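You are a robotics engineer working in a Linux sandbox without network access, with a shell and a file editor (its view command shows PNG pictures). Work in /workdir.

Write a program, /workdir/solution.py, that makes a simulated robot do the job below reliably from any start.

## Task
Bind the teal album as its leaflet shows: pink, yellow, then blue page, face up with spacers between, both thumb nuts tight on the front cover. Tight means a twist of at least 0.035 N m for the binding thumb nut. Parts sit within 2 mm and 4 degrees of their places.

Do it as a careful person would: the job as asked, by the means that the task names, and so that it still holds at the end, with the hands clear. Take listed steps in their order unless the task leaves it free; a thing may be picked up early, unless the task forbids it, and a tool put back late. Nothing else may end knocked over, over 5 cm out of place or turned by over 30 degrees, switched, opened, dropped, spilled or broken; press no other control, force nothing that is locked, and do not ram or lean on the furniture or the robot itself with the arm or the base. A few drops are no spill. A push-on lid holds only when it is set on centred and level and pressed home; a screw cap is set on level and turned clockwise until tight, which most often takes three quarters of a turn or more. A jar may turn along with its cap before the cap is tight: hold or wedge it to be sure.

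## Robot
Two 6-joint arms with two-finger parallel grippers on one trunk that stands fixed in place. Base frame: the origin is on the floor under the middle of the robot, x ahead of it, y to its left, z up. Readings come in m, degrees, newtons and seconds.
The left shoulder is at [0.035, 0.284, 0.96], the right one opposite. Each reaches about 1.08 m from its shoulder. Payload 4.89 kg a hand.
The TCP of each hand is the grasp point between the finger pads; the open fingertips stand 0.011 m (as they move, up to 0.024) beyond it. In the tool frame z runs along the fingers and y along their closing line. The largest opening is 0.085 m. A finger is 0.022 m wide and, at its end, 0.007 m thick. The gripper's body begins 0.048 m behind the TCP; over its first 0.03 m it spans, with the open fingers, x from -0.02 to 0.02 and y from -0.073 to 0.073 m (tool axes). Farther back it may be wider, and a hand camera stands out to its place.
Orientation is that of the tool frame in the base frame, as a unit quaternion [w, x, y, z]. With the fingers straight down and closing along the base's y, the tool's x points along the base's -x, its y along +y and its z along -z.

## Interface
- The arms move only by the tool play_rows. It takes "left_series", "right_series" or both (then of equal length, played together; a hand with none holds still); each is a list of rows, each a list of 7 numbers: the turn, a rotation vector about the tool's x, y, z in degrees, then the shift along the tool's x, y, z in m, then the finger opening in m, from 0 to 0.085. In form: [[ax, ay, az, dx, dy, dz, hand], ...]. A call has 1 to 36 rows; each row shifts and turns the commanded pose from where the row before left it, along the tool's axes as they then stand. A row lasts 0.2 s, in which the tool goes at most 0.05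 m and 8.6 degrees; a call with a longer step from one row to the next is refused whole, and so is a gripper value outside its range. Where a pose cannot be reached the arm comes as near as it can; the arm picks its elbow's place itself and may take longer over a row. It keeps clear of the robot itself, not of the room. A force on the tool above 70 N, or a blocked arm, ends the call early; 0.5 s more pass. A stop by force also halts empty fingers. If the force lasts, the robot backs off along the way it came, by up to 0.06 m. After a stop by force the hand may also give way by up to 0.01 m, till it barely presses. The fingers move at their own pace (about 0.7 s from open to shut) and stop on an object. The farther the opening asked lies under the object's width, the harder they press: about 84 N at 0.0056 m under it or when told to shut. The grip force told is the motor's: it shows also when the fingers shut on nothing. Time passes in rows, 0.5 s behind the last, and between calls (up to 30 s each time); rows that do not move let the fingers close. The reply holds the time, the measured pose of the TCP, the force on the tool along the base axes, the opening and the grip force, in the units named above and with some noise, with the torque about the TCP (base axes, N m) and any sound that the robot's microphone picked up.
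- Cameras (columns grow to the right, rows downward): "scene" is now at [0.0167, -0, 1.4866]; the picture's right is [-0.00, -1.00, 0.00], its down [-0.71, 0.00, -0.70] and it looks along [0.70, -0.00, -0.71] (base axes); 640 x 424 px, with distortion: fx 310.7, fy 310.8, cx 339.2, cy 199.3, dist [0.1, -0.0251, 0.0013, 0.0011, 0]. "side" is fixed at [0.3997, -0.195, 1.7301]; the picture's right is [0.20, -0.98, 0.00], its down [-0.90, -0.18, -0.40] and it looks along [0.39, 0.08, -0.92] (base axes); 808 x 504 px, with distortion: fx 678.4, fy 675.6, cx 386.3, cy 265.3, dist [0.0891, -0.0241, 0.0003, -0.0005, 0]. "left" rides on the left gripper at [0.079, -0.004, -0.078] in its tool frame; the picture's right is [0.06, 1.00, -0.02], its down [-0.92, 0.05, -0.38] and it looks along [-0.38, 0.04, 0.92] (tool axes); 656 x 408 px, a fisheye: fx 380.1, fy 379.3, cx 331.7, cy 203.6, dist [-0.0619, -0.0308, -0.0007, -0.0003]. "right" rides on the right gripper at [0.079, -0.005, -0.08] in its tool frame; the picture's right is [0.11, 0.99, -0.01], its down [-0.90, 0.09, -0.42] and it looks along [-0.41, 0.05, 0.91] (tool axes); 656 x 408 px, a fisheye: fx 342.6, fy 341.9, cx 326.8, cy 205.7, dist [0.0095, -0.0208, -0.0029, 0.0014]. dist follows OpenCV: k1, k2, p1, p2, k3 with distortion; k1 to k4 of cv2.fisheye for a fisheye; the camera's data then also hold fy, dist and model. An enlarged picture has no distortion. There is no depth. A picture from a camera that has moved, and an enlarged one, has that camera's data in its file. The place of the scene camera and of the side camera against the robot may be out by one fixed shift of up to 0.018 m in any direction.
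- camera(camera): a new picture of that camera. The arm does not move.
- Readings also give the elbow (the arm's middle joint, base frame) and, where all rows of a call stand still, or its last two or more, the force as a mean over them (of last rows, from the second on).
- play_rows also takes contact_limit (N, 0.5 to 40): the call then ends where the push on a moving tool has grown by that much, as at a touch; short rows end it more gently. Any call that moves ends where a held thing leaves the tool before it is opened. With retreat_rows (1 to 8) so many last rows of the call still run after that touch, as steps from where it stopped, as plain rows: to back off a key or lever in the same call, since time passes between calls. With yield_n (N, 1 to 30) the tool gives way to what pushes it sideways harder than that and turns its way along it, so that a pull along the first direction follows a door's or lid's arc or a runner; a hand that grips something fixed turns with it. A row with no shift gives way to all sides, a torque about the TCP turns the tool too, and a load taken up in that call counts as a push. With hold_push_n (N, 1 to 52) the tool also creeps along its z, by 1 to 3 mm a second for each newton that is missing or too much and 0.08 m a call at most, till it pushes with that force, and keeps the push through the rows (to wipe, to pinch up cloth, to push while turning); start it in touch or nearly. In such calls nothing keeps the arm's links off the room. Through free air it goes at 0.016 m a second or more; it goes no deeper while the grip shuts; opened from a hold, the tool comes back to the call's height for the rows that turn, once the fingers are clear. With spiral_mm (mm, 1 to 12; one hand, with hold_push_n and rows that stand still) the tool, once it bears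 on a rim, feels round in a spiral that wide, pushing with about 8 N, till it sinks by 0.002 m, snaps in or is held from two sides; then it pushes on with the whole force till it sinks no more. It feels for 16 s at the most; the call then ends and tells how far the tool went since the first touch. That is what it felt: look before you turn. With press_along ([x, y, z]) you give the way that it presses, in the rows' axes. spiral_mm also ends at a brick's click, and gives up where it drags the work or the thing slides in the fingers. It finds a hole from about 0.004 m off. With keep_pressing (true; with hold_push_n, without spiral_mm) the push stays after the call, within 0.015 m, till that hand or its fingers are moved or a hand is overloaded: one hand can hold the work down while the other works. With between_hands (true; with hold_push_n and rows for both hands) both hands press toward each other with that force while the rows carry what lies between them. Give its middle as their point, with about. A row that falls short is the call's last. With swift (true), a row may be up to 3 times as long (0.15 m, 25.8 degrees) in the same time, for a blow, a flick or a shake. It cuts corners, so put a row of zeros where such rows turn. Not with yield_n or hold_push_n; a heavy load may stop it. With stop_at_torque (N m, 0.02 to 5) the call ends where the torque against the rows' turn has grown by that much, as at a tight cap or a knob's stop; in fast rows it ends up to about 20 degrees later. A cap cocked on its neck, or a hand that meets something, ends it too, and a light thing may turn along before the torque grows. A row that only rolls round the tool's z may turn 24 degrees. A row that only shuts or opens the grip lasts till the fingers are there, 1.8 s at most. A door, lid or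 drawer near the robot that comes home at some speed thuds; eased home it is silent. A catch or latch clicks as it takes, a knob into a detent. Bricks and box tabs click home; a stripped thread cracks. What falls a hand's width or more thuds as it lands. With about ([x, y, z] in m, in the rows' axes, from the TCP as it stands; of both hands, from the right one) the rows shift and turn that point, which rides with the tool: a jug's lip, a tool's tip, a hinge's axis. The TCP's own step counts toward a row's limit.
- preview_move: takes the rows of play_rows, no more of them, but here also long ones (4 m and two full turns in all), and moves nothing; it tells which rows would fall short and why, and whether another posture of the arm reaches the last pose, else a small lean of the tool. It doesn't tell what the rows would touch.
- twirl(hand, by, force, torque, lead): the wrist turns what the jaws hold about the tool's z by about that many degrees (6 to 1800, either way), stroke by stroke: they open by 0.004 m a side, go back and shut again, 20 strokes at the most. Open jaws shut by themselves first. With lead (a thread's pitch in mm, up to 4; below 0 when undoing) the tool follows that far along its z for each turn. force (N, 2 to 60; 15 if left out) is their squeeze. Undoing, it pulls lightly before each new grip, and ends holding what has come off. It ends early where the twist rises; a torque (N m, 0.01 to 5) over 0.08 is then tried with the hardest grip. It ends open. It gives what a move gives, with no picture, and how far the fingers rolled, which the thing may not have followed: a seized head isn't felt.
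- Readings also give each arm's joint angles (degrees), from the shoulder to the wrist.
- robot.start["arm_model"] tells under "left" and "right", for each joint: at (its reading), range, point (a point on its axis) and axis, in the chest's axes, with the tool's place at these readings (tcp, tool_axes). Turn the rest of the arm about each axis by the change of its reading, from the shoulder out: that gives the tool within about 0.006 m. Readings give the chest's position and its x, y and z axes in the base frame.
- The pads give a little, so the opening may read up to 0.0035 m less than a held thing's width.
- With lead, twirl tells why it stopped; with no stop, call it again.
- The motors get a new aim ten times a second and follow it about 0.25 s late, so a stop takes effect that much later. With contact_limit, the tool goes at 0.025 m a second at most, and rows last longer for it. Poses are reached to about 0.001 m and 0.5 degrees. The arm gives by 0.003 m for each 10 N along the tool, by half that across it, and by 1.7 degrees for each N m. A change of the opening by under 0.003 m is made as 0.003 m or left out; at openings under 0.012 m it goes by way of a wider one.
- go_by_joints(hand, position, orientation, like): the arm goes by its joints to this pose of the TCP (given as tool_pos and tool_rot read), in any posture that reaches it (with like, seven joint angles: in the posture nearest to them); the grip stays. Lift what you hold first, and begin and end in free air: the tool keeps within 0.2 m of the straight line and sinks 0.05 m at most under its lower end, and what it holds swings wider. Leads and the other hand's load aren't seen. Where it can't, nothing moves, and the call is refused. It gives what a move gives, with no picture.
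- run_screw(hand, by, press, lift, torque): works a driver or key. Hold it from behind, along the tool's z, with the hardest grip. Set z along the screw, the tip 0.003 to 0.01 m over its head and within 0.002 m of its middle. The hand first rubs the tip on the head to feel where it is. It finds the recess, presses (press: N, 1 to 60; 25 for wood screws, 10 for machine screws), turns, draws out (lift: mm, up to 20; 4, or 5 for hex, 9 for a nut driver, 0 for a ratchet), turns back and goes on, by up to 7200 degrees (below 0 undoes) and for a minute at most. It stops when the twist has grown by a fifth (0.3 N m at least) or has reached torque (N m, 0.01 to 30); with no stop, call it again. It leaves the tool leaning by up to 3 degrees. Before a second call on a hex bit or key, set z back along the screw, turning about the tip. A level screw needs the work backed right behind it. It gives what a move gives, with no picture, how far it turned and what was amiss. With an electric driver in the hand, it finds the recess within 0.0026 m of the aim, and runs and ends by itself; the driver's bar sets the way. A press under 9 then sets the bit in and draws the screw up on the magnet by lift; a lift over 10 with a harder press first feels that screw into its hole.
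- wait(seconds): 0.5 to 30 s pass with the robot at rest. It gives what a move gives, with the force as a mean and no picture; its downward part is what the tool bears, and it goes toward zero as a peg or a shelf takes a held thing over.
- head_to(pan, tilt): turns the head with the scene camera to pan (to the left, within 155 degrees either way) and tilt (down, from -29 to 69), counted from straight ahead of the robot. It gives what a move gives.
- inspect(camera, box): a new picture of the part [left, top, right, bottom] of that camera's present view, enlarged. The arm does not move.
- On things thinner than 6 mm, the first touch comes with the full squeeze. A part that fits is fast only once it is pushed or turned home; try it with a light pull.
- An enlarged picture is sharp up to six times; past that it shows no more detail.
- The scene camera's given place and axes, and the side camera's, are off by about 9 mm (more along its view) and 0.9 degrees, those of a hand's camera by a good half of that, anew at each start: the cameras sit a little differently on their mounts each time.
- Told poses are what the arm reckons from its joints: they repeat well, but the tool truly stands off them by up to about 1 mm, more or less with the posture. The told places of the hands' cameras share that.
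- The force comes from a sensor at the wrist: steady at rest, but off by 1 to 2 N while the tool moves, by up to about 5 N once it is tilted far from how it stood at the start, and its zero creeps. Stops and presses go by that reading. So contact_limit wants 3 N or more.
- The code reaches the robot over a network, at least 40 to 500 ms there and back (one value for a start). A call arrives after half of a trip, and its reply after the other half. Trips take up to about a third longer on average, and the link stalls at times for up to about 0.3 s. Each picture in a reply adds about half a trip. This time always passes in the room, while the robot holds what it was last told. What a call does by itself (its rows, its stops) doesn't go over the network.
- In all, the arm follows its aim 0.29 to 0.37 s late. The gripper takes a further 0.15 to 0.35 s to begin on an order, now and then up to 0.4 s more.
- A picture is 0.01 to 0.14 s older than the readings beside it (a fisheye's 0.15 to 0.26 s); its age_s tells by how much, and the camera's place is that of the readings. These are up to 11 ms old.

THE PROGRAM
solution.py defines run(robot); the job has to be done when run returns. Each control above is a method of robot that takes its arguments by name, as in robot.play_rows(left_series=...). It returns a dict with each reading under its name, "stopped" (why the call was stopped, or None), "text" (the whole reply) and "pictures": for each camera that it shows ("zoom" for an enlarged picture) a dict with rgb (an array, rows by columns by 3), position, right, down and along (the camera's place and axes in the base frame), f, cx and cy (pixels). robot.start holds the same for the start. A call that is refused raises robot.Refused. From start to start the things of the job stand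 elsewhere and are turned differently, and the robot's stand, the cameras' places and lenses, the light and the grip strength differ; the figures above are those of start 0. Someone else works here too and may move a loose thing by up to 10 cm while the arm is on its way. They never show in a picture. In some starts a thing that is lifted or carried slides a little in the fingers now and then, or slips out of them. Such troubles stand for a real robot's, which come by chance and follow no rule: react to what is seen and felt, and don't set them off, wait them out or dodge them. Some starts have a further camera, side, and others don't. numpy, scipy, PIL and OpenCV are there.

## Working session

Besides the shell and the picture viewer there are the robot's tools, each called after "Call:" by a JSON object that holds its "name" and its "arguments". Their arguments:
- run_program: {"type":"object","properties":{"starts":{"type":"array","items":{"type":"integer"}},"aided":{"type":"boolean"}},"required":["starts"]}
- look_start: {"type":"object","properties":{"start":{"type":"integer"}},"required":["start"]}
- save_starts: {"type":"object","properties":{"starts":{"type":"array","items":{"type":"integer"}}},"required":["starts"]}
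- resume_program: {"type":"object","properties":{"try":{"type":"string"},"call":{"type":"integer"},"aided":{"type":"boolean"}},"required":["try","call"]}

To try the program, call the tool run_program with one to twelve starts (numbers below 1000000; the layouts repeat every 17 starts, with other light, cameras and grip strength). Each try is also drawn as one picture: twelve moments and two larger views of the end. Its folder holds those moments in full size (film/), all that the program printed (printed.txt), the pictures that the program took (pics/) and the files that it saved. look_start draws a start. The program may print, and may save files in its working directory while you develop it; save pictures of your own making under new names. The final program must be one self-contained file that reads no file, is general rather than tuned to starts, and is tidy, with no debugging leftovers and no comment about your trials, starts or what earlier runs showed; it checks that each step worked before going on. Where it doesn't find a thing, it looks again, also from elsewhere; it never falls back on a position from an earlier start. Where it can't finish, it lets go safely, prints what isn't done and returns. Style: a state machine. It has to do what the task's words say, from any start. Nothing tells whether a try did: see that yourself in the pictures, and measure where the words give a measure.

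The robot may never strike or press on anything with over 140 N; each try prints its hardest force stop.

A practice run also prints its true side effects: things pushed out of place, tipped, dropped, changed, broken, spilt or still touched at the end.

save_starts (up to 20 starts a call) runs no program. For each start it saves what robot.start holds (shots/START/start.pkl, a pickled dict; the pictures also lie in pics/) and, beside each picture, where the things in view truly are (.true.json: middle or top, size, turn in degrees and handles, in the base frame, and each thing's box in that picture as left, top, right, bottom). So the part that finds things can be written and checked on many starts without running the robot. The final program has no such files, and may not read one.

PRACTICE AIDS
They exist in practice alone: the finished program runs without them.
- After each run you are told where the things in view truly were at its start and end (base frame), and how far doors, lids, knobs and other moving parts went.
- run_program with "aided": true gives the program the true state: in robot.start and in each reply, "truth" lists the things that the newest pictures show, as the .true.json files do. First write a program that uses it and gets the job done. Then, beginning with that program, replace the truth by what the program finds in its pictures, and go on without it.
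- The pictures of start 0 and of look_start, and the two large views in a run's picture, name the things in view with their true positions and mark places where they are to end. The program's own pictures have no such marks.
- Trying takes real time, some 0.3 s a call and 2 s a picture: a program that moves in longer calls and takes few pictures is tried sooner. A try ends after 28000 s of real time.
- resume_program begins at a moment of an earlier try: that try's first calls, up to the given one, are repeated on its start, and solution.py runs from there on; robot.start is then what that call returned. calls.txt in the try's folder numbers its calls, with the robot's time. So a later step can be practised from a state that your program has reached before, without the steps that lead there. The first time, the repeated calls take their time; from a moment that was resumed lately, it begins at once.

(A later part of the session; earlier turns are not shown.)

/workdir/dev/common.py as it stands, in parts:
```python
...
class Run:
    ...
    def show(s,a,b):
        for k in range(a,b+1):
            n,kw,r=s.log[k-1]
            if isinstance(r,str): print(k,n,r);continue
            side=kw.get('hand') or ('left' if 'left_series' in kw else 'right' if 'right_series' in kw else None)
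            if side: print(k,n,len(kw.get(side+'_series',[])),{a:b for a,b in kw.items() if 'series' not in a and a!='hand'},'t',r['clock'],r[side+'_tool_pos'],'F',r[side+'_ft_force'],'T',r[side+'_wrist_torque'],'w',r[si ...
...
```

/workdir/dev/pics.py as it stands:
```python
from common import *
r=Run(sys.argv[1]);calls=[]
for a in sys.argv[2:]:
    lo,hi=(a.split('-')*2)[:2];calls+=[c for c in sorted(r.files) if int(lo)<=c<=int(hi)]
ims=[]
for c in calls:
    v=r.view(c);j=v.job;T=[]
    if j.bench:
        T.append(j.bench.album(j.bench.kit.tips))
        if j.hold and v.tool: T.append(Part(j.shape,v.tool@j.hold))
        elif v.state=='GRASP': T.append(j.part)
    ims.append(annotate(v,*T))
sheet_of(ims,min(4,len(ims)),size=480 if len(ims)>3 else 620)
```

Call:
{"name": "run_program", "arguments": {"starts": [18,20,21,22,23,24,25,27,28,12,32,33]}}

```text
start 18: the program ran to its end; ended at 1267 s after 479 calls; force stops 0; side effects: none; picture: runs/021_start18/film.png
truly, at the start (base frame, m): spacer strip middle [0.351, 0.247, 0.742], turned 123.0 degrees; pink album page middle [0.877, 0.007, 0.749], turned -38.0 degrees; spacer strip middle [0.486, 0.371, 0.746], turned 88.0 degrees; yellow album page middle [0.518, 0.16, 0.749], turned -41.0 degrees; spacer strip middle [0.87, -0.161, 0.748], turned 150.0 degrees; blue album page middle [0.597, 0.251, 0.749], turned -44.0 degrees; spacer strip middle [0.992, -0.08, 0.748], turned -73.0 degrees; album front cover middle [0.798, -0.075, 0.75], turned 140.0 degrees; binding thumb nut middle [0.588, 0.042, 0.75], turned -9.0 degrees; binding thumb nut middle [0.647, -0.003, 0.75], turned 44.0 degrees; album leaflet middle [0.817, 0.362, 0.871], turned -44.0 degrees; album back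 cover middle [0.714, 0.099, 0.77], turned -41.0 degrees; album parts board middle [0.698, 0.083, 0.741], turned -41.0 degrees
truly, at the end (base frame, m): spacer strip middle [0.675, 0.137, 0.761], turned 138.0 degrees; pink album page middle [0.713, 0.103, 0.759], turned -42.0 degrees; spacer strip middle [0.675, 0.138, 0.751], turned 138.0 degrees; yellow album page middle [0.713, 0.103, 0.769], turned -42.0 degrees; spacer strip middle [0.675, 0.137, 0.78], turned 139.0 degrees; blue album page middle [0.713, 0.103, 0.779], turned -41.0 degrees; spacer strip middle [0.675, 0.137, 0.77], turned -42.0 degrees; album front cover middle [0.715, 0.102, 0.789], turned -41.0 degrees; binding thumb nut middle [0.693, 0.157, 0.792], turned 0.0 degrees; binding thumb nut middle [0.657, 0.117, 0.792], turned 55.0 degrees
ALIGN, spacer: the arm stopped (stopped in row 16 (right hand): the held thing left the tool; the commanded pose is now the measured one)
The album is bound and both thumb nuts are tight.

start 20: the program ran to its end; ended at 1122 s after 502 calls; force stops 0; side effects: none; picture: runs/021_start20/film.png
truly, at the start (base frame, m): spacer strip middle [0.49, 0.248, 0.741], turned 57.0 degrees; pink album page middle [0.944, -0.066, 0.745], turned -40.0 degrees; spacer strip middle [0.577, 0.32, 0.742], turned -4.0 degrees; yellow album page middle [0.595, 0.1, 0.745], turned -43.0 degrees; spacer strip middle [0.943, -0.252, 0.744], turned -38.0 degrees; blue album page middle [0.678, 0.187, 0.745], turned -46.0 degrees; spacer strip middle [1.05, -0.134, 0.744], turned -154.0 degrees; album front cover middle [0.854, -0.203, 0.745], turned -146.0 degrees; binding thumb nut middle [0.687, -0.013, 0.745], turned 85.0 degrees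; binding thumb nut middle [0.745, -0.11, 0.745], turned 20.0 degrees; album parts board middle [0.77, 0.017, 0.737], turned -43.0 degrees; album back cover middle [0.787, 0.032, 0.766], turned -43.0 degrees
truly, at the end (base frame, m): spacer strip middle [0.744, 0.065, 0.747], turned 132.0 degrees; pink album page middle [0.779, 0.026, 0.755], turned -48.0 degrees; spacer strip middle [0.744, 0.065, 0.756], turned -48.0 degrees; yellow album page middle [0.779, 0.027, 0.765], turned -47.0 degrees; spacer strip middle [0.744, 0.065, 0.766], turned -47.0 degrees; blue album page middle [0.78, 0.027, 0.775], turned -47.0 degrees; spacer strip middle [0.744, 0.065, 0.776], turned -47.0 degrees; album front cover middle [0.781, 0.025, 0.785], turned -47.0 degrees; binding thumb nut middle [0.764, 0.083, 0.789], turned 24.0 degrees; binding thumb nut middle [0.724, 0.046, 0.789], turned -43.0 degrees
ALIGN, blue page: the arm stopped (stopped in row 6 (left hand): the held thing left the tool; the commanded pose is now the measured one)
GRASP, spacer: the fingers did not close on it
GRASP, spacer: the fingers did not close on it
GRASP, spacer: it is no longer between the fingers
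The album is bound and both thumb nuts are tight.

start 21: the program ran to its end; ended at 1628 s after 651 calls; force stops 0; side effects: none; picture: runs/021_start21/film.png
truly, at the start (base frame, m): spacer strip middle [0.443, 0.37, 0.735], turned 122.0 degrees; pink album page middle [0.857, 0.018, 0.741], turned -37.0 degrees; spacer strip middle [0.339, 0.242, 0.738], turned 8.0 degrees; yellow album page middle [0.496, 0.157, 0.741], turned -40.0 degrees; spacer strip middle [0.864, -0.225, 0.738], turned 169.0 degrees; blue album page middle [0.576, 0.252, 0.741], turned -43.0 degrees; spacer strip middle [0.945, -0.071, 0.74], turned -53.0 degrees; album front cover middle [0.796, -0.099, 0.742], turned -58.0 degrees; binding thumb nut middle [0.585, 0.011, 0.742], turned 115.0 degrees; binding thumb nut middle [0.66, -0.045, 0.742], turned -172.0 degrees; album leaflet middle [0.832, 0.292, 0.863], turned -42.0 degrees; album back cover middle [0.694, 0.104, 0.762], turned -40.0 degrees; album parts board middle [0.677, 0.087, 0.734], turned -40.0 degrees
truly, at the end (base frame, m): spacer strip middle [0.65, 0.139, 0.743], turned 140.0 degrees; pink album page middle [0.69, 0.104, 0.752], turned -40.0 degrees; spacer strip middle [0.65, 0.139, 0.753], turned 140.0 degrees; yellow album page middle [0.69, 0.105, 0.762], turned -40.0 degrees; spacer strip middle [0.65, 0.139, 0.763], turned 140.0 degrees; blue album page middle [0.69, 0.105, 0.772], turned -40.0 degrees; spacer strip middle [0.65, 0.139, 0.773], turned 140.0 degrees; album front cover middle [0.692, 0.103, 0.782], turned -40.0 degrees; binding thumb nut middle [0.668, 0.16, 0.786], turned 131.0 degrees; binding thumb nut middle [0.453, 0.146, 0.744], turned 169.0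 degrees
GRASP, front cover: it is no longer between the fingers
SCREW, thumb nut: the fingers did not close on it
VERIFY, thumb nut: it is not seen on its seat
SEARCH, thumb nut: it is nowhere to be seen
SEARCH, thumb nut: it is nowhere to be seen
SEARCH, thumb nut: it is nowhere to be seen
SEARCH, thumb nut: it is nowhere to be seen
SEARCH, thumb nut: it is nowhere to be seen
SEARCH, thumb nut: it is nowhere to be seen
SEARCH, thumb nut: it is nowhere to be seen
SEARCH, thumb nut: it is nowhere to be seen
SEARCH, thumb nut: it is nowhere to be seen
Not done: thumb nut

start 22: the program ran to its end; ended at 1149 s after 509 calls; force stops 0; side effects: none; picture: runs/021_start22/film.png
truly, at the start (base frame, m): spacer strip middle [0.485, 0.185, 0.752], turned -166.0 degrees; pink album page middle [0.923, -0.115, 0.753], turned -49.0 degrees; spacer strip middle [0.582, 0.287, 0.746], turned 130.0 degrees; yellow album page middle [0.599, 0.096, 0.753], turned -52.0 degrees; spacer strip middle [0.951, -0.258, 0.752], turned -82.0 degrees; blue album page middle [0.696, 0.173, 0.753], turned -55.0 degrees; spacer strip middle [1.073, -0.174, 0.75], turned -122.0 degrees; album front cover middle [0.821, -0.243, 0.753], turned 6.0 degrees; binding thumb nut middle [0.669, -0.072, 0.753], turned 137.0 degrees; binding thumb nut middle [0.701, -0.112, 0.753], turned -139.0 degrees; album parts board middle [0.761, -0.01, 0.745], turned -52.0 degrees; album back cover middle [0.781, 0.003, 0.773], turned -52.0 degrees; album leaflet middle [1.008, 0.137, 0.875], turned -51.0 degrees
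truly, at the end (base frame, m): spacer strip middle [0.745, 0.047, 0.764], turned -55.0 degrees; pink album page middle [0.776, 0.005, 0.763], turned -54.0 degrees; spacer strip middle [0.746, 0.047, 0.784], turned -54.0 degrees; yellow album page middle [0.776, 0.005, 0.773], turned -54.0 degrees; spacer strip middle [0.746, 0.047, 0.755], turned -55.0 degrees; blue album page middle [0.776, 0.005, 0.783], turned -54.0 degrees; spacer strip middle [0.746, 0.047, 0.774], turned -54.0 degrees; album front cover middle [0.777, 0.003, 0.793], turned -54.0 degrees; binding thumb nut middle [0.768, 0.062, 0.797], turned 103.0 degrees; binding thumb nut middle [0.724, 0.031, 0.797], turned -174.0 degrees
GRASP, spacer: the fingers did not close on it
GRASP, spacer: the fingers did not close on it
GRASP, spacer: the fingers did not close on it
GRASP, spacer: the fingers did not close on it
MOUNT, thumb nut: it did not go over the tip
MOUNT, thumb nut: it did not go over the tip
The album is bound and both thumb nuts are tight.

start 23: the program ran to its end; ended at 1176 s after 460 calls; force stops 0; side effects: none; picture: runs/021_start23/film.png
truly, at the start (base frame, m): spacer strip middle [0.319, 0.23, 0.755], turned 45.0 degrees; pink album page middle [0.825, -0.024, 0.758], turned -39.0 degrees; spacer strip middle [0.487, 0.357, 0.757], turned 5.0 degrees; yellow album page middle [0.466, 0.128, 0.758], turned -42.0 degrees; spacer strip middle [0.808, -0.212, 0.757], turned -10.0 degrees; blue album page middle [0.552, 0.223, 0.758], turned -45.0 degrees; spacer strip middle [0.945, -0.082, 0.757], turned 128.0 degrees; album front cover middle [0.741, -0.121, 0.759], turned -43.0 degrees; binding thumb nut middle [0.58, 0.022, 0.759],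 turned -143.0 degrees; binding thumb nut middle [0.609, -0.055, 0.759], turned -18.0 degrees; album leaflet middle [0.849, 0.211, 0.88], turned -40.0 degrees; album parts board middle [0.646, 0.052, 0.75], turned -42.0 degrees; album back cover middle [0.664, 0.069, 0.778], turned -42.0 degrees
truly, at the end (base frame, m): spacer strip middle [0.621, 0.101, 0.76], turned 136.0 degrees; pink album page middle [0.656, 0.066, 0.768], turned -44.0 degrees; spacer strip middle [0.621, 0.1, 0.779], turned -44.0 degrees; yellow album page middle [0.657, 0.065, 0.777], turned -44.0 degrees; spacer strip middle [0.621, 0.1, 0.769], turned -44.0 degrees; blue album page middle [0.656, 0.066, 0.787], turned -44.0 degrees; spacer strip middle [0.621, 0.101, 0.788], turned 135.0 degrees; album front cover middle [0.658, 0.064, 0.797], turned -45.0 degrees; binding thumb nut middle [0.603, 0.082, 0.8], turned -23.0 degrees; binding thumb nut middle [0.639, 0.119, 0.8], turned 102.0 degrees
GRASP, front cover: it is no longer between the fingers
CHOOSE, front cover: it is not where it was seen
MOUNT, thumb nut: it did not go over the tip
The album is bound and both thumb nuts are tight.

start 24: the program ran to its end; ended at 1176 s after 425 calls; force stops 0; side effects: al spacer2 on the floor; al spacer2 was dropped, not set down; picture: runs/021_start24/film.png
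truly, at the start (base frame, m): spacer strip middle [0.428, 0.237, 0.742], turned -29.0 degrees; pink album page middle [0.894, 0.006, 0.745], turned -36.0 degrees; spacer strip middle [0.545, 0.394, 0.738], turned -116.0 degrees; yellow album page middle [0.537, 0.137, 0.745], turned -39.0 degrees; spacer strip middle [0.771, -0.157, 0.738], turned 50.0 degrees; blue album page middle [0.614, 0.232, 0.745], turned -42.0 degrees; spacer strip middle [1.015, -0.102, 0.741], turned -55.0 degrees; album front cover middle [0.818, -0.103, 0.745], turned -42.0 degrees; binding thumb nut middle [0.614, 0.018, 0.745], turned -16.0 degrees; binding thumb nut middle [0.703, -0.065, 0.745], turned -74.0 degrees; album back cover middle [0.732, 0.089, 0.765], turned -39.0 degrees; album parts board middle [0.716, 0.072, 0.737], turned -39.0 degrees; album leaflet middle [0.928, 0.231, 0.867], turned -38.0 degrees
truly, at the end (base frame, m): spacer strip middle [0.688, 0.122, 0.747], turned -38.0 degrees; pink album page middle [0.729, 0.09, 0.755], turned -38.0 degrees; spacer strip middle [0.688, 0.122, 0.756], turned -38.0 degrees; yellow album page middle [0.729, 0.09, 0.765], turned -38.0 degrees; spacer strip middle [0.771, -0.162, -0.002], turned 86.0 degrees; blue album page middle [0.729, 0.09, 0.774], turned -38.0 degrees; spacer strip middle [0.689, 0.122, 0.766], turned -37.0 degrees; album front cover middle [0.818, -0.103, 0.745], turned -42.0 degrees; binding thumb nut middle [0.614, 0.018, 0.745], turned -16.0 degrees; binding thumb nut middle [0.703, -0.065, 0.745], turned -74.0 degrees; yellow t-shirt middle [0.289, 0.864, 0.736], its own corners (two of the hem, then the upper outer ends) [[0.278, 0.61, 0.736], [0.043, 0.799, 0.737], [0.173, 1.088, 0.737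], [0.532, 0.799, 0.737]], the middle of its top edge [0.402, 1.005, 0.736], 100% lying open
GRASP, spacer: the fingers did not close on it
CHOOSE, spacer: it is not where it was seen
SEARCH, spacer: it is nowhere to be seen
SEARCH, spacer: it is nowhere to be seen
CHOOSE, spacer: it is not where it was seen
SEARCH, spacer: it is nowhere to be seen
CHOOSE, spacer: it is not where it was seen
SEARCH, spacer: it is nowhere to be seen
SEARCH, spacer: it is nowhere to be seen
SEARCH, spacer: it is nowhere to be seen
CHOOSE, spacer: it is not where it was seen
SEARCH, spacer: it is nowhere to be seen
Not done: spacer, front cover, thumb nut, thumb nut

start 25: the program ran to its end; ended at 1241 s after 602 calls; force stops 0; side effects: none; picture: runs/021_start25/film.png
truly, at the start (base frame, m): spacer strip middle [0.339, -0.011, 0.741], turned 108.0 degrees; pink album page middle [0.505, -0.551, 0.748], turned -86.0 degrees; spacer strip middle [0.517, -0.016, 0.741], turned -106.0 degrees; yellow album page middle [0.378, -0.199, 0.748], turned -89.0 degrees; spacer strip middle [0.356, -0.726, 0.741], turned 80.0 degrees; blue album page middle [0.501, -0.198, 0.748], turned -92.0 degrees; spacer strip middle [0.544, -0.723, 0.744], turned 159.0 degrees; album front cover middle [0.357, -0.576, 0.748], turned -107.0 degrees; binding thumb nut middle [0.331, -0.327, 0.748], turned -177.0 degrees; binding thumb nut middle [0.348, -0.409, 0.748], turned -13.0 degrees; album back cover middle [0.465, -0.377, 0.768], turned -89.0 degrees; album parts board middle [0.442, -0.376, 0.74], turned -89.0 degrees; album leaflet middle [0.721, -0.267, 0.87], turned -94.0 degrees; green type wheel middle [0.691, -0.819, 0.745], turned 85.0 degrees; red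 type wheel middle [0.56, -0.875, 0.742], turned 172.0 degrees
truly, at the end (base frame, m): spacer strip middle [0.463, -0.318, 0.75], turned 87.0 degrees; pink album page middle [0.46, -0.369, 0.758], turned -93.0 degrees; spacer strip middle [0.462, -0.319, 0.769], turned -93.0 degrees; yellow album page middle [0.46, -0.369, 0.767], turned -93.0 degrees; spacer strip middle [0.462, -0.319, 0.759], turned 87.0 degrees; blue album page middle [0.46, -0.369, 0.777], turned -93.0 degrees; spacer strip middle [0.462, -0.319, 0.778], turned -93.0 degrees; album front cover middle [0.46, -0.371, 0.787], turned -93.0 degrees; binding thumb nut middle [0.489, -0.32, 0.791], turned -39.0 degrees; binding thumb nut middle [0.436, -0.317, 0.791], turned 125.0 degrees
The album is bound and both thumb nuts are tight.

start 27: the program ran to its end; ended at 1146 s after 476 calls; force stops 0; side effects: none; picture: runs/021_start27/film.png
truly, at the start (base frame, m): spacer strip middle [0.473, 0.159, 0.74], turned -57.0 degrees; pink album page middle [0.944, -0.093, 0.741], turned -47.0 degrees; spacer strip middle [0.607, 0.327, 0.738], turned -141.0 degrees; yellow album page middle [0.605, 0.109, 0.741], turned -50.0 degrees; spacer strip middle [0.958, -0.318, 0.737], turned 38.0 degrees; blue album page middle [0.703, 0.191, 0.741], turned -53.0 degrees; spacer strip middle [1.022, -0.217, 0.74], turned 131.0 degrees; album front cover middle [0.852, -0.159, 0.741], turned 130.0 degrees; binding thumb nut middle [0.663, -0.016, 0.741], turned 100.0 degrees; binding thumb nut middle [0.727, -0.124, 0.741], turned -56.0 degrees; album leaflet middle [0.943, 0.236, 0.863], turned -46.0 degrees
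truly, at the end (base frame, m): spacer strip middle [0.755, 0.061, 0.753], turned -51.0 degrees; pink album page middle [0.787, 0.02, 0.752], turned -51.0 degrees; spacer strip middle [0.754, 0.061, 0.743], turned -51.0 degrees; yellow album page middle [0.787, 0.02, 0.761], turned -51.0 degrees; spacer strip middle [0.755, 0.061, 0.762], turned 129.0 degrees; blue album page middle [0.787, 0.02, 0.771], turned -51.0 degrees; spacer strip middle [0.754, 0.061, 0.772], turned 129.0 degrees; album front cover middle [0.789, 0.018, 0.781], turned -52.0 degrees; binding thumb nut middle [0.776, 0.078, 0.785], turned 2.0 degrees; binding thumb nut middle [0.734, 0.044, 0.785], turned -156.0 degrees
The album is bound and both thumb nuts are tight.

start 28: the program ran to its end; ended at 1283 s after 480 calls; force stops 0; side effects: none; picture: runs/021_start28/film.png
truly, at the start (base frame, m): spacer strip middle [0.521, 0.286, 0.751], turned 12.0 degrees; pink album page middle [0.887, -0.064, 0.752], turned -40.0 degrees; spacer strip middle [0.569, 0.347, 0.75], turned -47.0 degrees; yellow album page middle [0.53, 0.107, 0.752], turned -43.0 degrees; spacer strip middle [0.923, -0.243, 0.751], turned 38.0 degrees; blue album page middle [0.614, 0.195, 0.752], turned -46.0 degrees; spacer strip middle [1.012, -0.112, 0.751], turned 171.0 degrees; album front cover middle [0.787, -0.137, 0.752], turned 148.0 degrees; binding thumb nut middle [0.617, 0.018, 0.752], turned 67.0 degrees; binding thumb nut middle [0.669, -0.075, 0.752], turned -42.0 degrees; album leaflet middle [0.869, 0.272, 0.874], turned -41.0 degrees; album parts board middle [0.709, 0.021, 0.744], turned -43.0 degrees; album back cover middle [0.727, 0.037, 0.773], turned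 -43.0 degrees
truly, at the end (base frame, m): spacer strip middle [0.684, 0.073, 0.754], turned 124.0 degrees; pink album page middle [0.712, 0.03, 0.762], turned -56.0 degrees; spacer strip middle [0.683, 0.073, 0.763], turned -56.0 degrees; yellow album page middle [0.713, 0.03, 0.772], turned -56.0 degrees; spacer strip middle [0.684, 0.073, 0.773], turned 124.0 degrees; blue album page middle [0.713, 0.031, 0.782], turned -56.0 degrees; spacer strip middle [0.684, 0.073, 0.783], turned 125.0 degrees; album front cover middle [0.714, 0.029, 0.792], turned -55.0 degrees; binding thumb nut middle [0.706, 0.088, 0.796], turned 89.0 degrees; binding thumb nut middle [0.661, 0.058, 0.796], turned -19.0 degrees; yellow t-shirt middle [0.347, 0.846, 0.744], its own corners (two of the hem, then the upper outer ends) [[0.315, 0.594, 0.743], [0.097, 0.801, 0.744], [0.25, 1.078, 0.745], [0.584, 0.761, 0.745]], the middle of its top edge [0.471, 0.977, 0.743], 100% lying open
The album is bound and both thumb nuts are tight.

start 12: the program ran to its end; ended at 29 s after 16 calls; force stops 0; side effects: none; picture: runs/021_start12/film.png
truly, at the start (base frame, m): spacer strip middle [0.447, -0.148, 0.744], turned -170.0 degrees; pink album page middle [0.677, -0.642, 0.747], turned -82.0 degrees; spacer strip middle [0.632, -0.194, 0.746], turned -80.0 degrees; yellow album page middle [0.522, -0.3, 0.747], turned -85.0 degrees; spacer strip middle [0.601, -0.783, 0.746], turned -59.0 degrees; blue album page middle [0.647, -0.289, 0.747], turned -88.0 degrees; spacer strip middle [0.761, -0.808, 0.74], turned 84.0 degrees; album front cover middle [0.538, -0.651, 0.747], turned 106.0 degrees; binding thumb nut middle [0.48, -0.462, 0.747],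 turned 33.0 degrees; binding thumb nut middle [0.493, -0.56, 0.747], turned -52.0 degrees; album parts board middle [0.599, -0.471, 0.739], turned -85.0 degrees; album back cover middle [0.624, -0.471, 0.767], turned -85.0 degrees
truly, at the end (base frame, m): spacer strip middle [0.447, -0.148, 0.744], turned -170.0 degrees; pink album page middle [0.677, -0.642, 0.747], turned -82.0 degrees; spacer strip middle [0.632, -0.194, 0.746], turned -80.0 degrees; yellow album page middle [0.522, -0.3, 0.747], turned -85.0 degrees; spacer strip middle [0.601, -0.783, 0.746], turned -59.0 degrees; blue album page middle [0.647, -0.289, 0.747], turned -88.0 degrees; spacer strip middle [0.761, -0.808, 0.74], turned 84.0 degrees; album front cover middle [0.538, -0.651, 0.747], turned 106.0 degrees; binding thumb nut middle [0.48, -0.462, 0.747], turned 33.0 degrees; binding thumb nut middle [0.493, -0.56, 0.747], turned -52.0 degrees; album parts board middle [0.599, -0.471, 0.739], turned -85.0 degrees; album back cover middle [0.624, -0.471, 0.767], turned -85.0 degrees
The mat with the album's parts is not in sight.
Not done: spacer, pink page, spacer, yellow page, spacer, blue page, spacer, front cover, thumb nut, thumb nut

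start 32: the program ran to its end; ended at 1038 s after 445 calls; force stops 0; side effects: none; picture: runs/021_start32/film.png
truly, at the start (base frame, m): spacer strip middle [0.432, 0.179, 0.757], turned 99.0 degrees; pink album page middle [0.78, -0.151, 0.758], turned -45.0 degrees; spacer strip middle [0.514, 0.233, 0.757], turned 122.0 degrees; yellow album page middle [0.444, 0.037, 0.758], turned -48.0 degrees; spacer strip middle [0.765, -0.315, 0.757], turned 119.0 degrees; blue album page middle [0.538, 0.12, 0.758], turned -51.0 degrees; spacer strip middle [0.931, -0.21, 0.755], turned -153.0 degrees; album front cover middle [0.679, -0.239, 0.759], turned 132.0 degrees; binding thumb nut middle [0.47, -0.076, 0.759], turned 23.0 degrees; binding thumb nut middle [0.553, -0.145, 0.759], turned 116.0 degrees; album parts board middle [0.613, -0.057, 0.75], turned -48.0 degrees; album back cover middle [0.632, -0.043, 0.779], turned -48.0 degrees; album leaflet middle [0.839, 0.099, 0.88], turned -49.0 degrees
truly, at the end (base frame, m): spacer strip middle [0.594, -0.008, 0.76], turned 132.0 degrees; pink album page middle [0.63, -0.046, 0.769], turned -47.0 degrees; spacer strip middle [0.594, -0.008, 0.78], turned 133.0 degrees; yellow album page middle [0.63, -0.046, 0.778], turned -47.0 degrees; spacer strip middle [0.594, -0.008, 0.77], turned 133.0 degrees; blue album page middle [0.63, -0.046, 0.788], turned -47.0 degrees; spacer strip middle [0.594, -0.007, 0.789], turned -47.0 degrees; album front cover middle [0.631, -0.048, 0.799], turned -47.0 degrees; binding thumb nut middle [0.614, 0.011, 0.802], turned -131.0 degrees; binding thumb nut middle [0.574, -0.026, 0.802], turned -7.0 degrees; yellow t-shirt middle [0.319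, 0.794, 0.75], its own corners (two of the hem, then the upper outer ends) [[0.267, 0.545, 0.749], [0.066, 0.77, 0.75], [0.241, 1.033, 0.751], [0.548, 0.69, 0.751]], the middle of its top edge [0.453, 0.914, 0.749], 100% lying open
GRASP, spacer: it is no longer between the fingers
GRASP, spacer: the fingers did not close on it
The album is bound and both thumb nuts are tight.

start 33: the program ran to its end; ended at 1343 s after 515 calls; force stops 0; side effects: none; picture: runs/021_start33/film.png
truly, at the start (base frame, m): spacer strip middle [0.44, 0.105, 0.76], turned -170.0 degrees; pink album page middle [0.902, -0.103, 0.761], turned -40.0 degrees; spacer strip middle [0.493, 0.238, 0.759], turned -148.0 degrees; yellow album page middle [0.544, 0.063, 0.76], turned -43.0 degrees; spacer strip middle [0.949, -0.291, 0.758], turned 37.0 degrees; blue album page middle [0.627, 0.153, 0.76], turned -46.0 degrees; spacer strip middle [0.879, -0.335, 0.76], turned 165.0 degrees; album front cover middle [0.806, -0.224, 0.761], turned -178.0 degrees; binding thumb nut middle [0.59, -0.052, 0.761], turned -163.0 degrees; binding thumb nut middle [0.666, -0.123, 0.761], turned 73.0 degrees; album leaflet middle [0.887, 0.198, 0.882], turned -47.0 degrees; album back cover middle [0.741, -0.004, 0.781], turned -43.0 degrees; album parts board middle [0.723, -0.02, 0.753], turned -43.0 degrees
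truly, at the end (base frame, m): spacer strip middle [0.702, 0.032, 0.762], turned -43.0 degrees; pink album page middle [0.739, -0.002, 0.771], turned -42.0 degrees; spacer strip middle [0.702, 0.032, 0.772], turned -43.0 degrees; yellow album page middle [0.739, -0.002, 0.78], turned -43.0 degrees; spacer strip middle [0.701, 0.032, 0.781], turned 137.0 degrees; blue album page middle [0.739, -0.002, 0.79], turned -42.0 degrees; spacer strip middle [0.702, 0.032, 0.791], turned 137.0 degrees; album front cover middle [0.647, 0.051, 0.781], turned -124.0 degrees; binding thumb nut middle [0.59, -0.052, 0.761], turned -163.0 degrees; binding thumb nut middle [0.666, -0.123, 0.761], turned 73.0 degrees
ALIGN, front cover: the arm stopped (stopped in row 5 (right hand): the held thing left the tool; the commanded pose is now the measured one)
SEARCH, front cover: it is nowhere to be seen
SEARCH, front cover: it is nowhere to be seen
SEARCH, front cover: it is nowhere to be seen
SEARCH, front cover: it is nowhere to be seen
SEARCH, front cover: it is nowhere to be seen
SEARCH, front cover: it is nowhere to be seen
SEARCH, front cover: it is nowhere to be seen
SEARCH, front cover: it is nowhere to be seen
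SEARCH, front cover: it is nowhere to be seen
Not done: front cover, thumb nut, thumb nut
```

```bash
cd /workdir; for n in 21; do awk '/MOUNT/{c++} c>=2' runs/021_start$n/notes.txt | head -40 | cut -c1-150; done; echo; grep -h "mount\|twists\|gap" runs/021_start*/notes.txt | tr -d '>' | tr -s ' ' | cut -c1-90 | paste -sd' ' | sed 's/ mount/\nmount/g' | cut -c1-200
```

```text
#369 t814 cpu48 MOUNT thumb nut right w15.2 F[0.18 0.33 0.03] hold [-2.1  0.1 14.9] tilt 0.4 album [649.8 139.  739.8] -40.0
   #373 stopped in row 12 (right hand): the force on the tool changed by as much as was asked; the commanded p
   > mount -2.8
#373 t822 cpu48 SCREW thumb nut right w15.2 F[ 0.6 -0.2  0.4] hold [-2.1  0.1 14.9] tilt 0.0
   > twist roll -7 150 sunk -0.1 [ 0.64 -0.68  7.41] [-0.2  1.   9.4] 0.04 32.0
#379 t838 cpu48 SCREW thumb nut right w24.3 F[0.5 0.2 0.3]
   > SCREW, thumb nut: the fingers did not close on it
#380 t840 cpu48 RECOVER thumb nut right w4.4 F[0.32 0.21 0.23]
#383 t845 cpu48 VERIFY thumb nut right w23.9 F[ 0.1  0.2 -0.4]
   > gap None
   > gap None
   > gap None
   > VERIFY, thumb nut: it is not seen on its seat
#389 t860 cpu49 RECOVER thumb nut right w85.1 F[ 0.42 -0.03  0.05]
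#390 t861 cpu49 CHOOSE thumb nut right w85.1 F[ 0.47 -0.03  0.09]
#390 t861 cpu49 SEARCH thumb nut right w85.1 F[ 0.47 -0.03  0.09]
   > SEARCH, thumb nut: it is nowhere to be seen
#417 t938 cpu52 RECOVER thumb nut left w85.1 F[ 1.08 -0.08  0.57]
#418 t940 cpu52 CHOOSE thumb nut left w85.1 F[ 0.82 -0.38  0.48]
#418 t940 cpu52 SEARCH thumb nut left w85.1 F[ 0.82 -0.38  0.48]
   > SEARCH, thumb nut: it is nowhere to be seen
#446 t1023 cpu55 RECOVER thumb nut left w85.1 F[ 1.49 -0.13  0.6 ]
#447 t1025 cpu55 CHOOSE thumb nut left w85.1 F[ 1.05 -0.62  0.56]
#447 t1025 cpu55 SEARCH thumb nut left w85.1 F[ 1.05 -0.62  0.56]
   > SEARCH, thumb nut: it is nowhere to be seen
#475 t1107 cpu59 RECOVER thumb nut left w85.1 F[ 1.9  -0.23  0.46]
#476 t1109 cpu59 CHOOSE thumb nut left w85.1 F[ 1.51 -0.43  0.52]
#476 t1109 cpu59 SEARCH thumb nut left w85.1 F[ 1.51 -0.43  0.52]
   > SEARCH, thumb nut: it is nowhere to be seen
#504 t1197 cpu62 RECOVER thumb nut left w85.1 F[ 1.41 -0.15  0.25]
#505 t1198 cpu62 CHOOSE thumb nut left w85.1 F[ 1.1  -0.48  0.2 ]
#505 t1198 cpu62 SEARCH thumb nut left w85.1 F[ 1.1  -0.48  0.2 ]
   > SEARCH, thumb nut: it is nowhere to be seen
#533 t1281 cpu66 RECOVER thumb nut left w85.1 F[ 1.47 -0.18  0.83]
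#534 t1283 cpu66 CHOOSE thumb nut left w85.1 F[ 1.36 -0.5   0.74]
#534 t1283 cpu66 SEARCH thumb nut left w85.1 F[ 1.36 -0.5   0.74]
   > SEARCH, thumb nut: it is nowhere to be seen
#562 t1365 cpu69 RECOVER thumb nut left w85.1 F[ 1.68 -0.42  0.77]
#563 t1367 cpu69 CHOOSE thumb nut left w85.1 F[ 1.35 -0.76  0.74]
#563 t1367 cpu69 SEARCH thumb nut left w85.1 F[ 1.35 -0.76  0.74]


mount -3.1  #357 stopped in row 33 (left hand): the torque grew by the amount asked; the commanded po  twists 0.002 [0.06 0.06 0.07 0.07 0.04 0.07 0.06]  gap 0.0005954201234014134 
mount -3.0  #455 stopped in row 32 (right hand): the torque grew by the amount asked; the commanded p  twists -0.02 [0.05 0.05 0.07 0.06 0.06 0.05 0.07]  gap 0.0003999895509021467 
mount -4.2  #353 stopped in row 36 (right hand): the torque grew by the amount asked; the commanded p  twists 0.03 [-0.04 0. -0.01 -0.02 -0.01 0. 0. -0.01 -0.01 0.03 0.01 -0.02  #400 stopped in row 25
mount -4.3  #481 stopped in row 29 (right hand): the torque grew by the amount asked; the commanded p  twists 0.016 [0.03 0.05 0.04 0.14]  gap 0.001465485666395594 
mount -4.7  #333 stopped in row 20 (left hand): the torque grew by the amount asked; the commanded po  twists -0.01 [0.03 0.03 0.03 0.02 0.05 0.14 0.09]  gap 0.00030160411702884193 
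mount -2.8  gap None  gap None  gap None 
mount -3.4  #393 stopped in row 23 (right hand): the torque grew by the amount asked; the commanded p  twists 0.002 [0.11 0.07 0.15]  gap 0.0007439899538008721 
mount -1.6 
mount -0.9 
mount -3.9  #488 stopped in row 25 (right hand): the torque grew by the amount asked; the commanded p  twists 0.0 [0.04 0.05 0.11 0.07]  gap 0.000984585488437939 
mount -5.2  #346 stopped in row 14 (right hand): the torque grew by the amount asked; the commanded p  twists -0.01 [0.03 0.02 0.04 0.16]  gap 0.0006386227554384671 
mount -1.3 
mount -4.2  #441 stopped in row 14 (left hand): the torque grew by the amount asked; the commanded po  twists -0.042 [0.04 0.18]  gap 0.0014319740993329333 
mount -2.9  #300 stopped in row 26 (left hand): the torque grew by the amount asked; the commanded po  twists -0.018 [ 0.01 0.01 -0. -0. -0.01 0.01 -0.01 0.01 -0. 0.01 0.01 -0.  #354 stopped in row 6 
mount -2.8  #438 stopped in row 4 (left hand): the torque grew by the amount asked; the commanded pos  twists -0.01 [ 0.01 0. 0. 0. 0.01 0. -0.02 0. 0.01 0. 0. 0.01  #485 stopped in row 5 (left hand):
mount -3.1  #345 stopped in row 11 (right hand): the torque grew by the amount asked; the commanded p  twists -0.018 [0.04 0.04 0.01 0.04 0.13 0.1 ]  gap 0.0009638833291676363 
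mount -2.8  #448 stopped in row 10 (right hand): the torque grew by the amount asked; the commanded p  twists -0.002 [ 0. 0.05 0.08 0.05 0.06 0.01 -0.04 0. 0.06 0.09 0.06]  gap 0.0013580788734084415 
mount -2.5  #360 stopped in row 31 (left hand): the torque grew by the amount asked; the commanded po  twists -0.03 [0.06 0.04 0.05 0.21]  gap 0.001248480644832517 
mount -3.0  #455 stopped in row 32 (right hand): the torque grew by the amount asked; the commanded p  twists -0.012 [0.05 0.03 0.03 0.28]  gap 0.0007928362034065328 
mount -4.9  #345 stopped in row 36 (right hand): the torque grew by the amount asked; the commanded p  twists 0.012 [0.25]  gap 0.0006350185861148105 
mount -4.1  #422 stopped in row 35 (right hand): the torque grew by the amount asked; the commanded p  twists -0.014 [0.05 0.05 0.06 0.05 0.05 0.11]  gap 0.0009595770955229677
```

```bash
cd /workdir && for n in 18 20 22 23 25 27 28 32; do echo -n "$n: "; grep "album" runs/021_start$n/notes.txt | grep "^#" | awk '{printf "%s:%s ", substr($4,1,1), $NF}'; grep -m1 "twist roll" runs/021_start$n/notes.txt | awk '{print " grip",$NF}'; done; grep -h "held" runs/021_start*/notes.txt | grep "> held" | awk '{print $3}' | sort | uniq -c | head -12
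```

```text
18: S:-41.2 T:-41.3 T:-41.2 T:-41.2 T:-41.5 T:-41.3 T:-41.5 T:-41.7 T:-41.4 M:-41.5 M:-40.0 F:-41.3  grip 39.7
20: S:-43.4 T:-43.4 T:-43.2 T:-43.2 T:-42.9 T:-42.9 T:-42.7 T:-42.7 T:-42.9 M:-42.8 M:-42.2 F:-47.1  grip 90.7
22: S:-52.0 T:-51.9 T:-51.8 T:-51.7 T:-51.2 T:-51.3 T:-51.2 T:-50.9 T:-51.0 M:-51.1 M:-53.0 M:-53.0 M:-53.0 F:-54.6  grip 29.6
23: S:-42.1 T:-42.1 T:-42.2 T:-42.0 T:-42.0 T:-41.8 T:-41.7 T:-41.5 T:-41.4 M:-41.2 M:-43.4 M:-43.4 F:-44.6  grip 41.3
25: S:-89.2 T:-89.2 T:-89.0 T:-88.8 T:-88.7 T:-88.8 T:-88.5 T:-88.2 T:-88.0 M:-87.8 M:-87.6 F:-92.7  grip 60.5
27: S:-49.6 T:-49.6 T:-49.7 T:-49.5 T:-49.4 T:-49.4 T:-49.1 T:-49.3 T:-49.3 M:-49.1 M:-50.6 F:-51.5  grip 43.9
28: S:-43.4 T:-43.4 T:-43.4 T:-43.7 T:-43.7 T:-43.6 T:-43.5 T:-43.6 T:-43.6 M:-43.7 M:-48.2 F:-55.1  grip 83.5
32: S:-48.2 T:-48.2 T:-48.0 T:-47.9 T:-47.9 T:-48.0 T:-48.0 T:-47.7 T:-47.9 M:-47.7 M:-49.0 F:-47.5  grip 67.7
      1 0.85
      2 0.86
      1 0.88
      1 0.89
      2 0.94
      9 0.95
     11 0.96
      6 0.97
     19 0.98
     15 0.99
     40 1.0
```

```bash
cd /workdir/dev && python3 -c "
from common import *
r=Run('021_start21'); r.show(358,383)" | cut -c1-170; grep -h "^#.*ALIGN thumb\|^#.*MOUNT\|> mount" ../runs/021_start*/notes.txt | sed 's/.*\(ALIGN\|MOUNT\).*\(hold.*tilt ...\).*/\1 \2/' | paste -sd' ' | sed 's/ALIGN/\nA/g' | tr -s ' '; python3 pics.py 021_start21 359-389
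```

```text
358 play_rows 26 {} t 798.1 [0.6784, -0.0374, 0.8723] F [0.3, -1.0, 0.3] T [0.12, 0.07, 0.01] w 0.0851 0.1 
360 play_rows 8 {} t 801.0 [0.6594, -0.0437, 0.7908] F [0.2, 0.4, 0.6] T [-0.08, 0.06, 0.04] w 0.0239 0.1 
362 play_rows 2 {} t 802.4 [0.6604, -0.0435, 0.783] F [0.0, 0.0, 0.5] T [-0.01, 0.04, 0.03] w 0.0239 0.0 
363 play_rows 2 {} t 803.5 [0.6604, -0.0437, 0.7792] F [0.3, -0.1, 0.3] T [-0.02, 0.07, 0.03] w 0.0239 0.1 
364 play_rows 4 {} t 805.3 [0.6603, -0.0437, 0.7752] F [0.3, -0.4, 0.1] T [0.03, 0.08, 0.03] w 0.0239 0.0 
365 play_rows 11 {'contact_limit': 4} t 808.2 [0.6605, -0.0437, 0.7619] F [0.3, 0.5, 0.9] T [-0.1, 0.07, 0.03] w 0.0239 0.1 
366 play_rows 4 {} t 810.2 [0.6604, -0.0437, 0.7619] F [0.4, 0.5, 1.0] T [-0.08, 0.09, 0.03] w 0.0152 32.3 
367 play_rows 3 {} t 811.5 [0.6603, -0.0437, 0.7904] F [0.9, -0.2, -1.2] T [0.01, 0.17, 0.02] w 0.0152 33.3 
368 play_rows 11 {} t 814.5 [0.6518, 0.1339, 0.8294] F [0.0, -0.2, -0.2] T [0.0, 0.02, 0.03] w 0.0152 33.1 
370 play_rows 3 {} t 816.3 [0.6311, 0.1164, 0.8243] F [0.4, 0.5, 0.0] T [-0.09, 0.09, 0.03] w 0.0152 32.6 
371 play_rows 2 {} t 817.4 [0.6309, 0.1164, 0.8216] F [0.5, 0.4, 0.1] T [-0.08, 0.1, 0.03] w 0.0152 32.6 
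372 play_rows 4 {} t 819.0 [0.6309, 0.1165, 0.8184] F [0.3, -0.4, 0.2] T [0.03, 0.08, 0.03] w 0.0152 33.0 
373 play_rows 14 {'contact_limit': 3} t 822.0 [0.6307, 0.1165, 0.8117] F [0.6, -0.2, 0.4] T [0.0, 0.11, 0.03] w 0.0152 32.5 stopped in row 12 (right hand): the force on t
374 play_rows 3 {} t 823.3 [0.6306, 0.1166, 0.8116] F [0.7, -0.7, 7.5] T [-0.04, 0.09, 0.03] w 0.0152 33.0 
375 play_rows 19 {'stop_at_torque': 0.048} t 830.2 [0.633, 0.1197, 0.8117] F [-0.2, 1.0, 9.4] T [-0.01, -0.03, 0.04] w 0.0152 32.0 
376 play_rows 1 {} t 831.2 [0.6331, 0.1197, 0.8118] F [-0.4, 0.2, 1.2] T [-0.01, -0.06, 0.03] w 0.0152 32.4 
377 play_rows 4 {} t 833.3 [0.6331, 0.1197, 0.8118] F [-0.4, 0.0, 0.3] T [-0.02, -0.04, 0.03] w 0.0243 0.1 
378 play_rows 1 {} t 834.3 [0.6323, 0.1177, 0.8076] F [0.1, 0.7, 0.2] T [-0.12, 0.04, 0.04] w 0.0243 0.1 
379 play_rows 14 {} t 837.8 [0.6323, 0.1177, 0.8076] F [0.5, 0.2, 0.3] T [-0.06, 0.09, 0.03] w 0.0243 0.0 
380 play_rows 4 {} t 840.0 [0.6323, 0.1178, 0.8076] F [0.3, 0.5, 0.3] T [-0.07, 0.09, 0.02] w 0.0044 29.6 
381 play_rows 3 {} t 841.4 [0.6323, 0.1178, 0.8076] F [0.4, 0.4, 0.1] T [-0.07, 0.1, 0.03] w 0.0044 29.6 
382 play_rows 4 {} t 843.5 [0.6323, 0.1178, 0.8076] F [0.3, -0.2, 0.2] T [0.0, 0.07, 0.03] w 0.0239 0.1 
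383 play_rows 2 {} t 844.7 [0.6324, 0.1176, 0.8266] F [0.1, 0.2, -0.4] T [-0.04, 0.05, 0.02] w 0.0239 0.0 

A hold [ 0.5 0.1 15.8] tilt 0.2 MOUNT hold [ 0.1 0.2 15.9] tilt 0.4 > mount -3.1 
A hold [-0.7 -0.3 15.3] tilt 0.2 MOUNT hold [-0.7 0.1 15.4] tilt 0.1 > mount -3.0 
A hold [-0.1 0.4 15.7] tilt 0.3 MOUNT hold [-0.1 0.2 15.7] tilt 0.3 > mount -4.2 
A hold [ 0.2 -0.1 15.1] tilt 0.0 MOUNT hold [ 0.2 0.1 14.8] tilt 0.1 > mount -4.3 
A hold [-0.1 -0.3 15.5] tilt 0.0 MOUNT hold [-0.1 0.3 15.7] tilt 0.1 > mount -4.7 
A hold [-0.3 -0.3 15.1] tilt 0.2 MOUNT hold [-2.1 0.1 14.9] tilt 0.4 > mount -2.8 
A hold [-0.1 -0.1 15.4] tilt 0.2 MOUNT hold [ 0.4 0.1 15.3] tilt 0.1 > mount -3.4 
A hold [ 0.2 -0. 14.8] tilt 0.0 MOUNT hold [ 0.2 0.1 14.5] tilt 0.1 > mount -1.6 
A hold [ 0.2 0.1 14.5] tilt 0.0 MOUNT hold [ 0.6 0.1 14.1] tilt 0.1 > mount -0.9 
A hold [ 0.6 0.1 14.1] tilt 0.0 MOUNT hold [ 0.6 0.1 14. ] tilt 0.1 > mount -3.9 
A hold [-0. 0.1 16.1] tilt 0.3 MOUNT hold [-0.5 0.2 16.2] tilt 0.4 > mount -5.2 
A hold [ 0.2 0.4 15.7] tilt 0.2 MOUNT hold [ 0.2 0.1 15.5] tilt 0.3 > mount -1.3 
A hold [ 0.2 0.1 15.5] tilt 0.0 MOUNT hold [ 0.6 0.1 15. ] tilt 0.1 > mount -4.2 
A hold [-0.2 -0.1 16.2] tilt 0.1 MOUNT hold [-0.2 -0. 15.8] tilt 0.2 > mount -2.9 
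A hold [-0.1 0.3 15.8] tilt 0.2 MOUNT hold [ 0.1 -0.1 15.5] tilt 0.2 > mount -2.8 
A hold [ 0.3 -0.5 15.5] tilt 0.3 MOUNT hold [-0.1 0.1 15.5] tilt 0.3 > mount -3.1 
A hold [-0.5 -0.5 15.2] tilt 0.2 MOUNT hold [-0.6 0.1 15.4] tilt 0.2 > mount -2.8 
A hold [ 0.2 0.1 15.9] tilt 0.3 MOUNT hold [ 0.4 -0. 15.9] tilt 0.4 > mount -2.5 
A hold [ 0.1 0.1 15.4] tilt 0.0 MOUNT hold [ 0.1 0.2 15.6] tilt 0.1 > mount -3.0 
A hold [ 0.2 -0.3 16.1] tilt 0.1 MOUNT hold [-0.4 -0. 16.2] tilt 0.2 > mount -4.9 
A hold [-0.3 -0. 15.7] tilt 0.3 MOUNT hold [-0.1 0. 15.6] tilt 0.3 > mount -4.1
```

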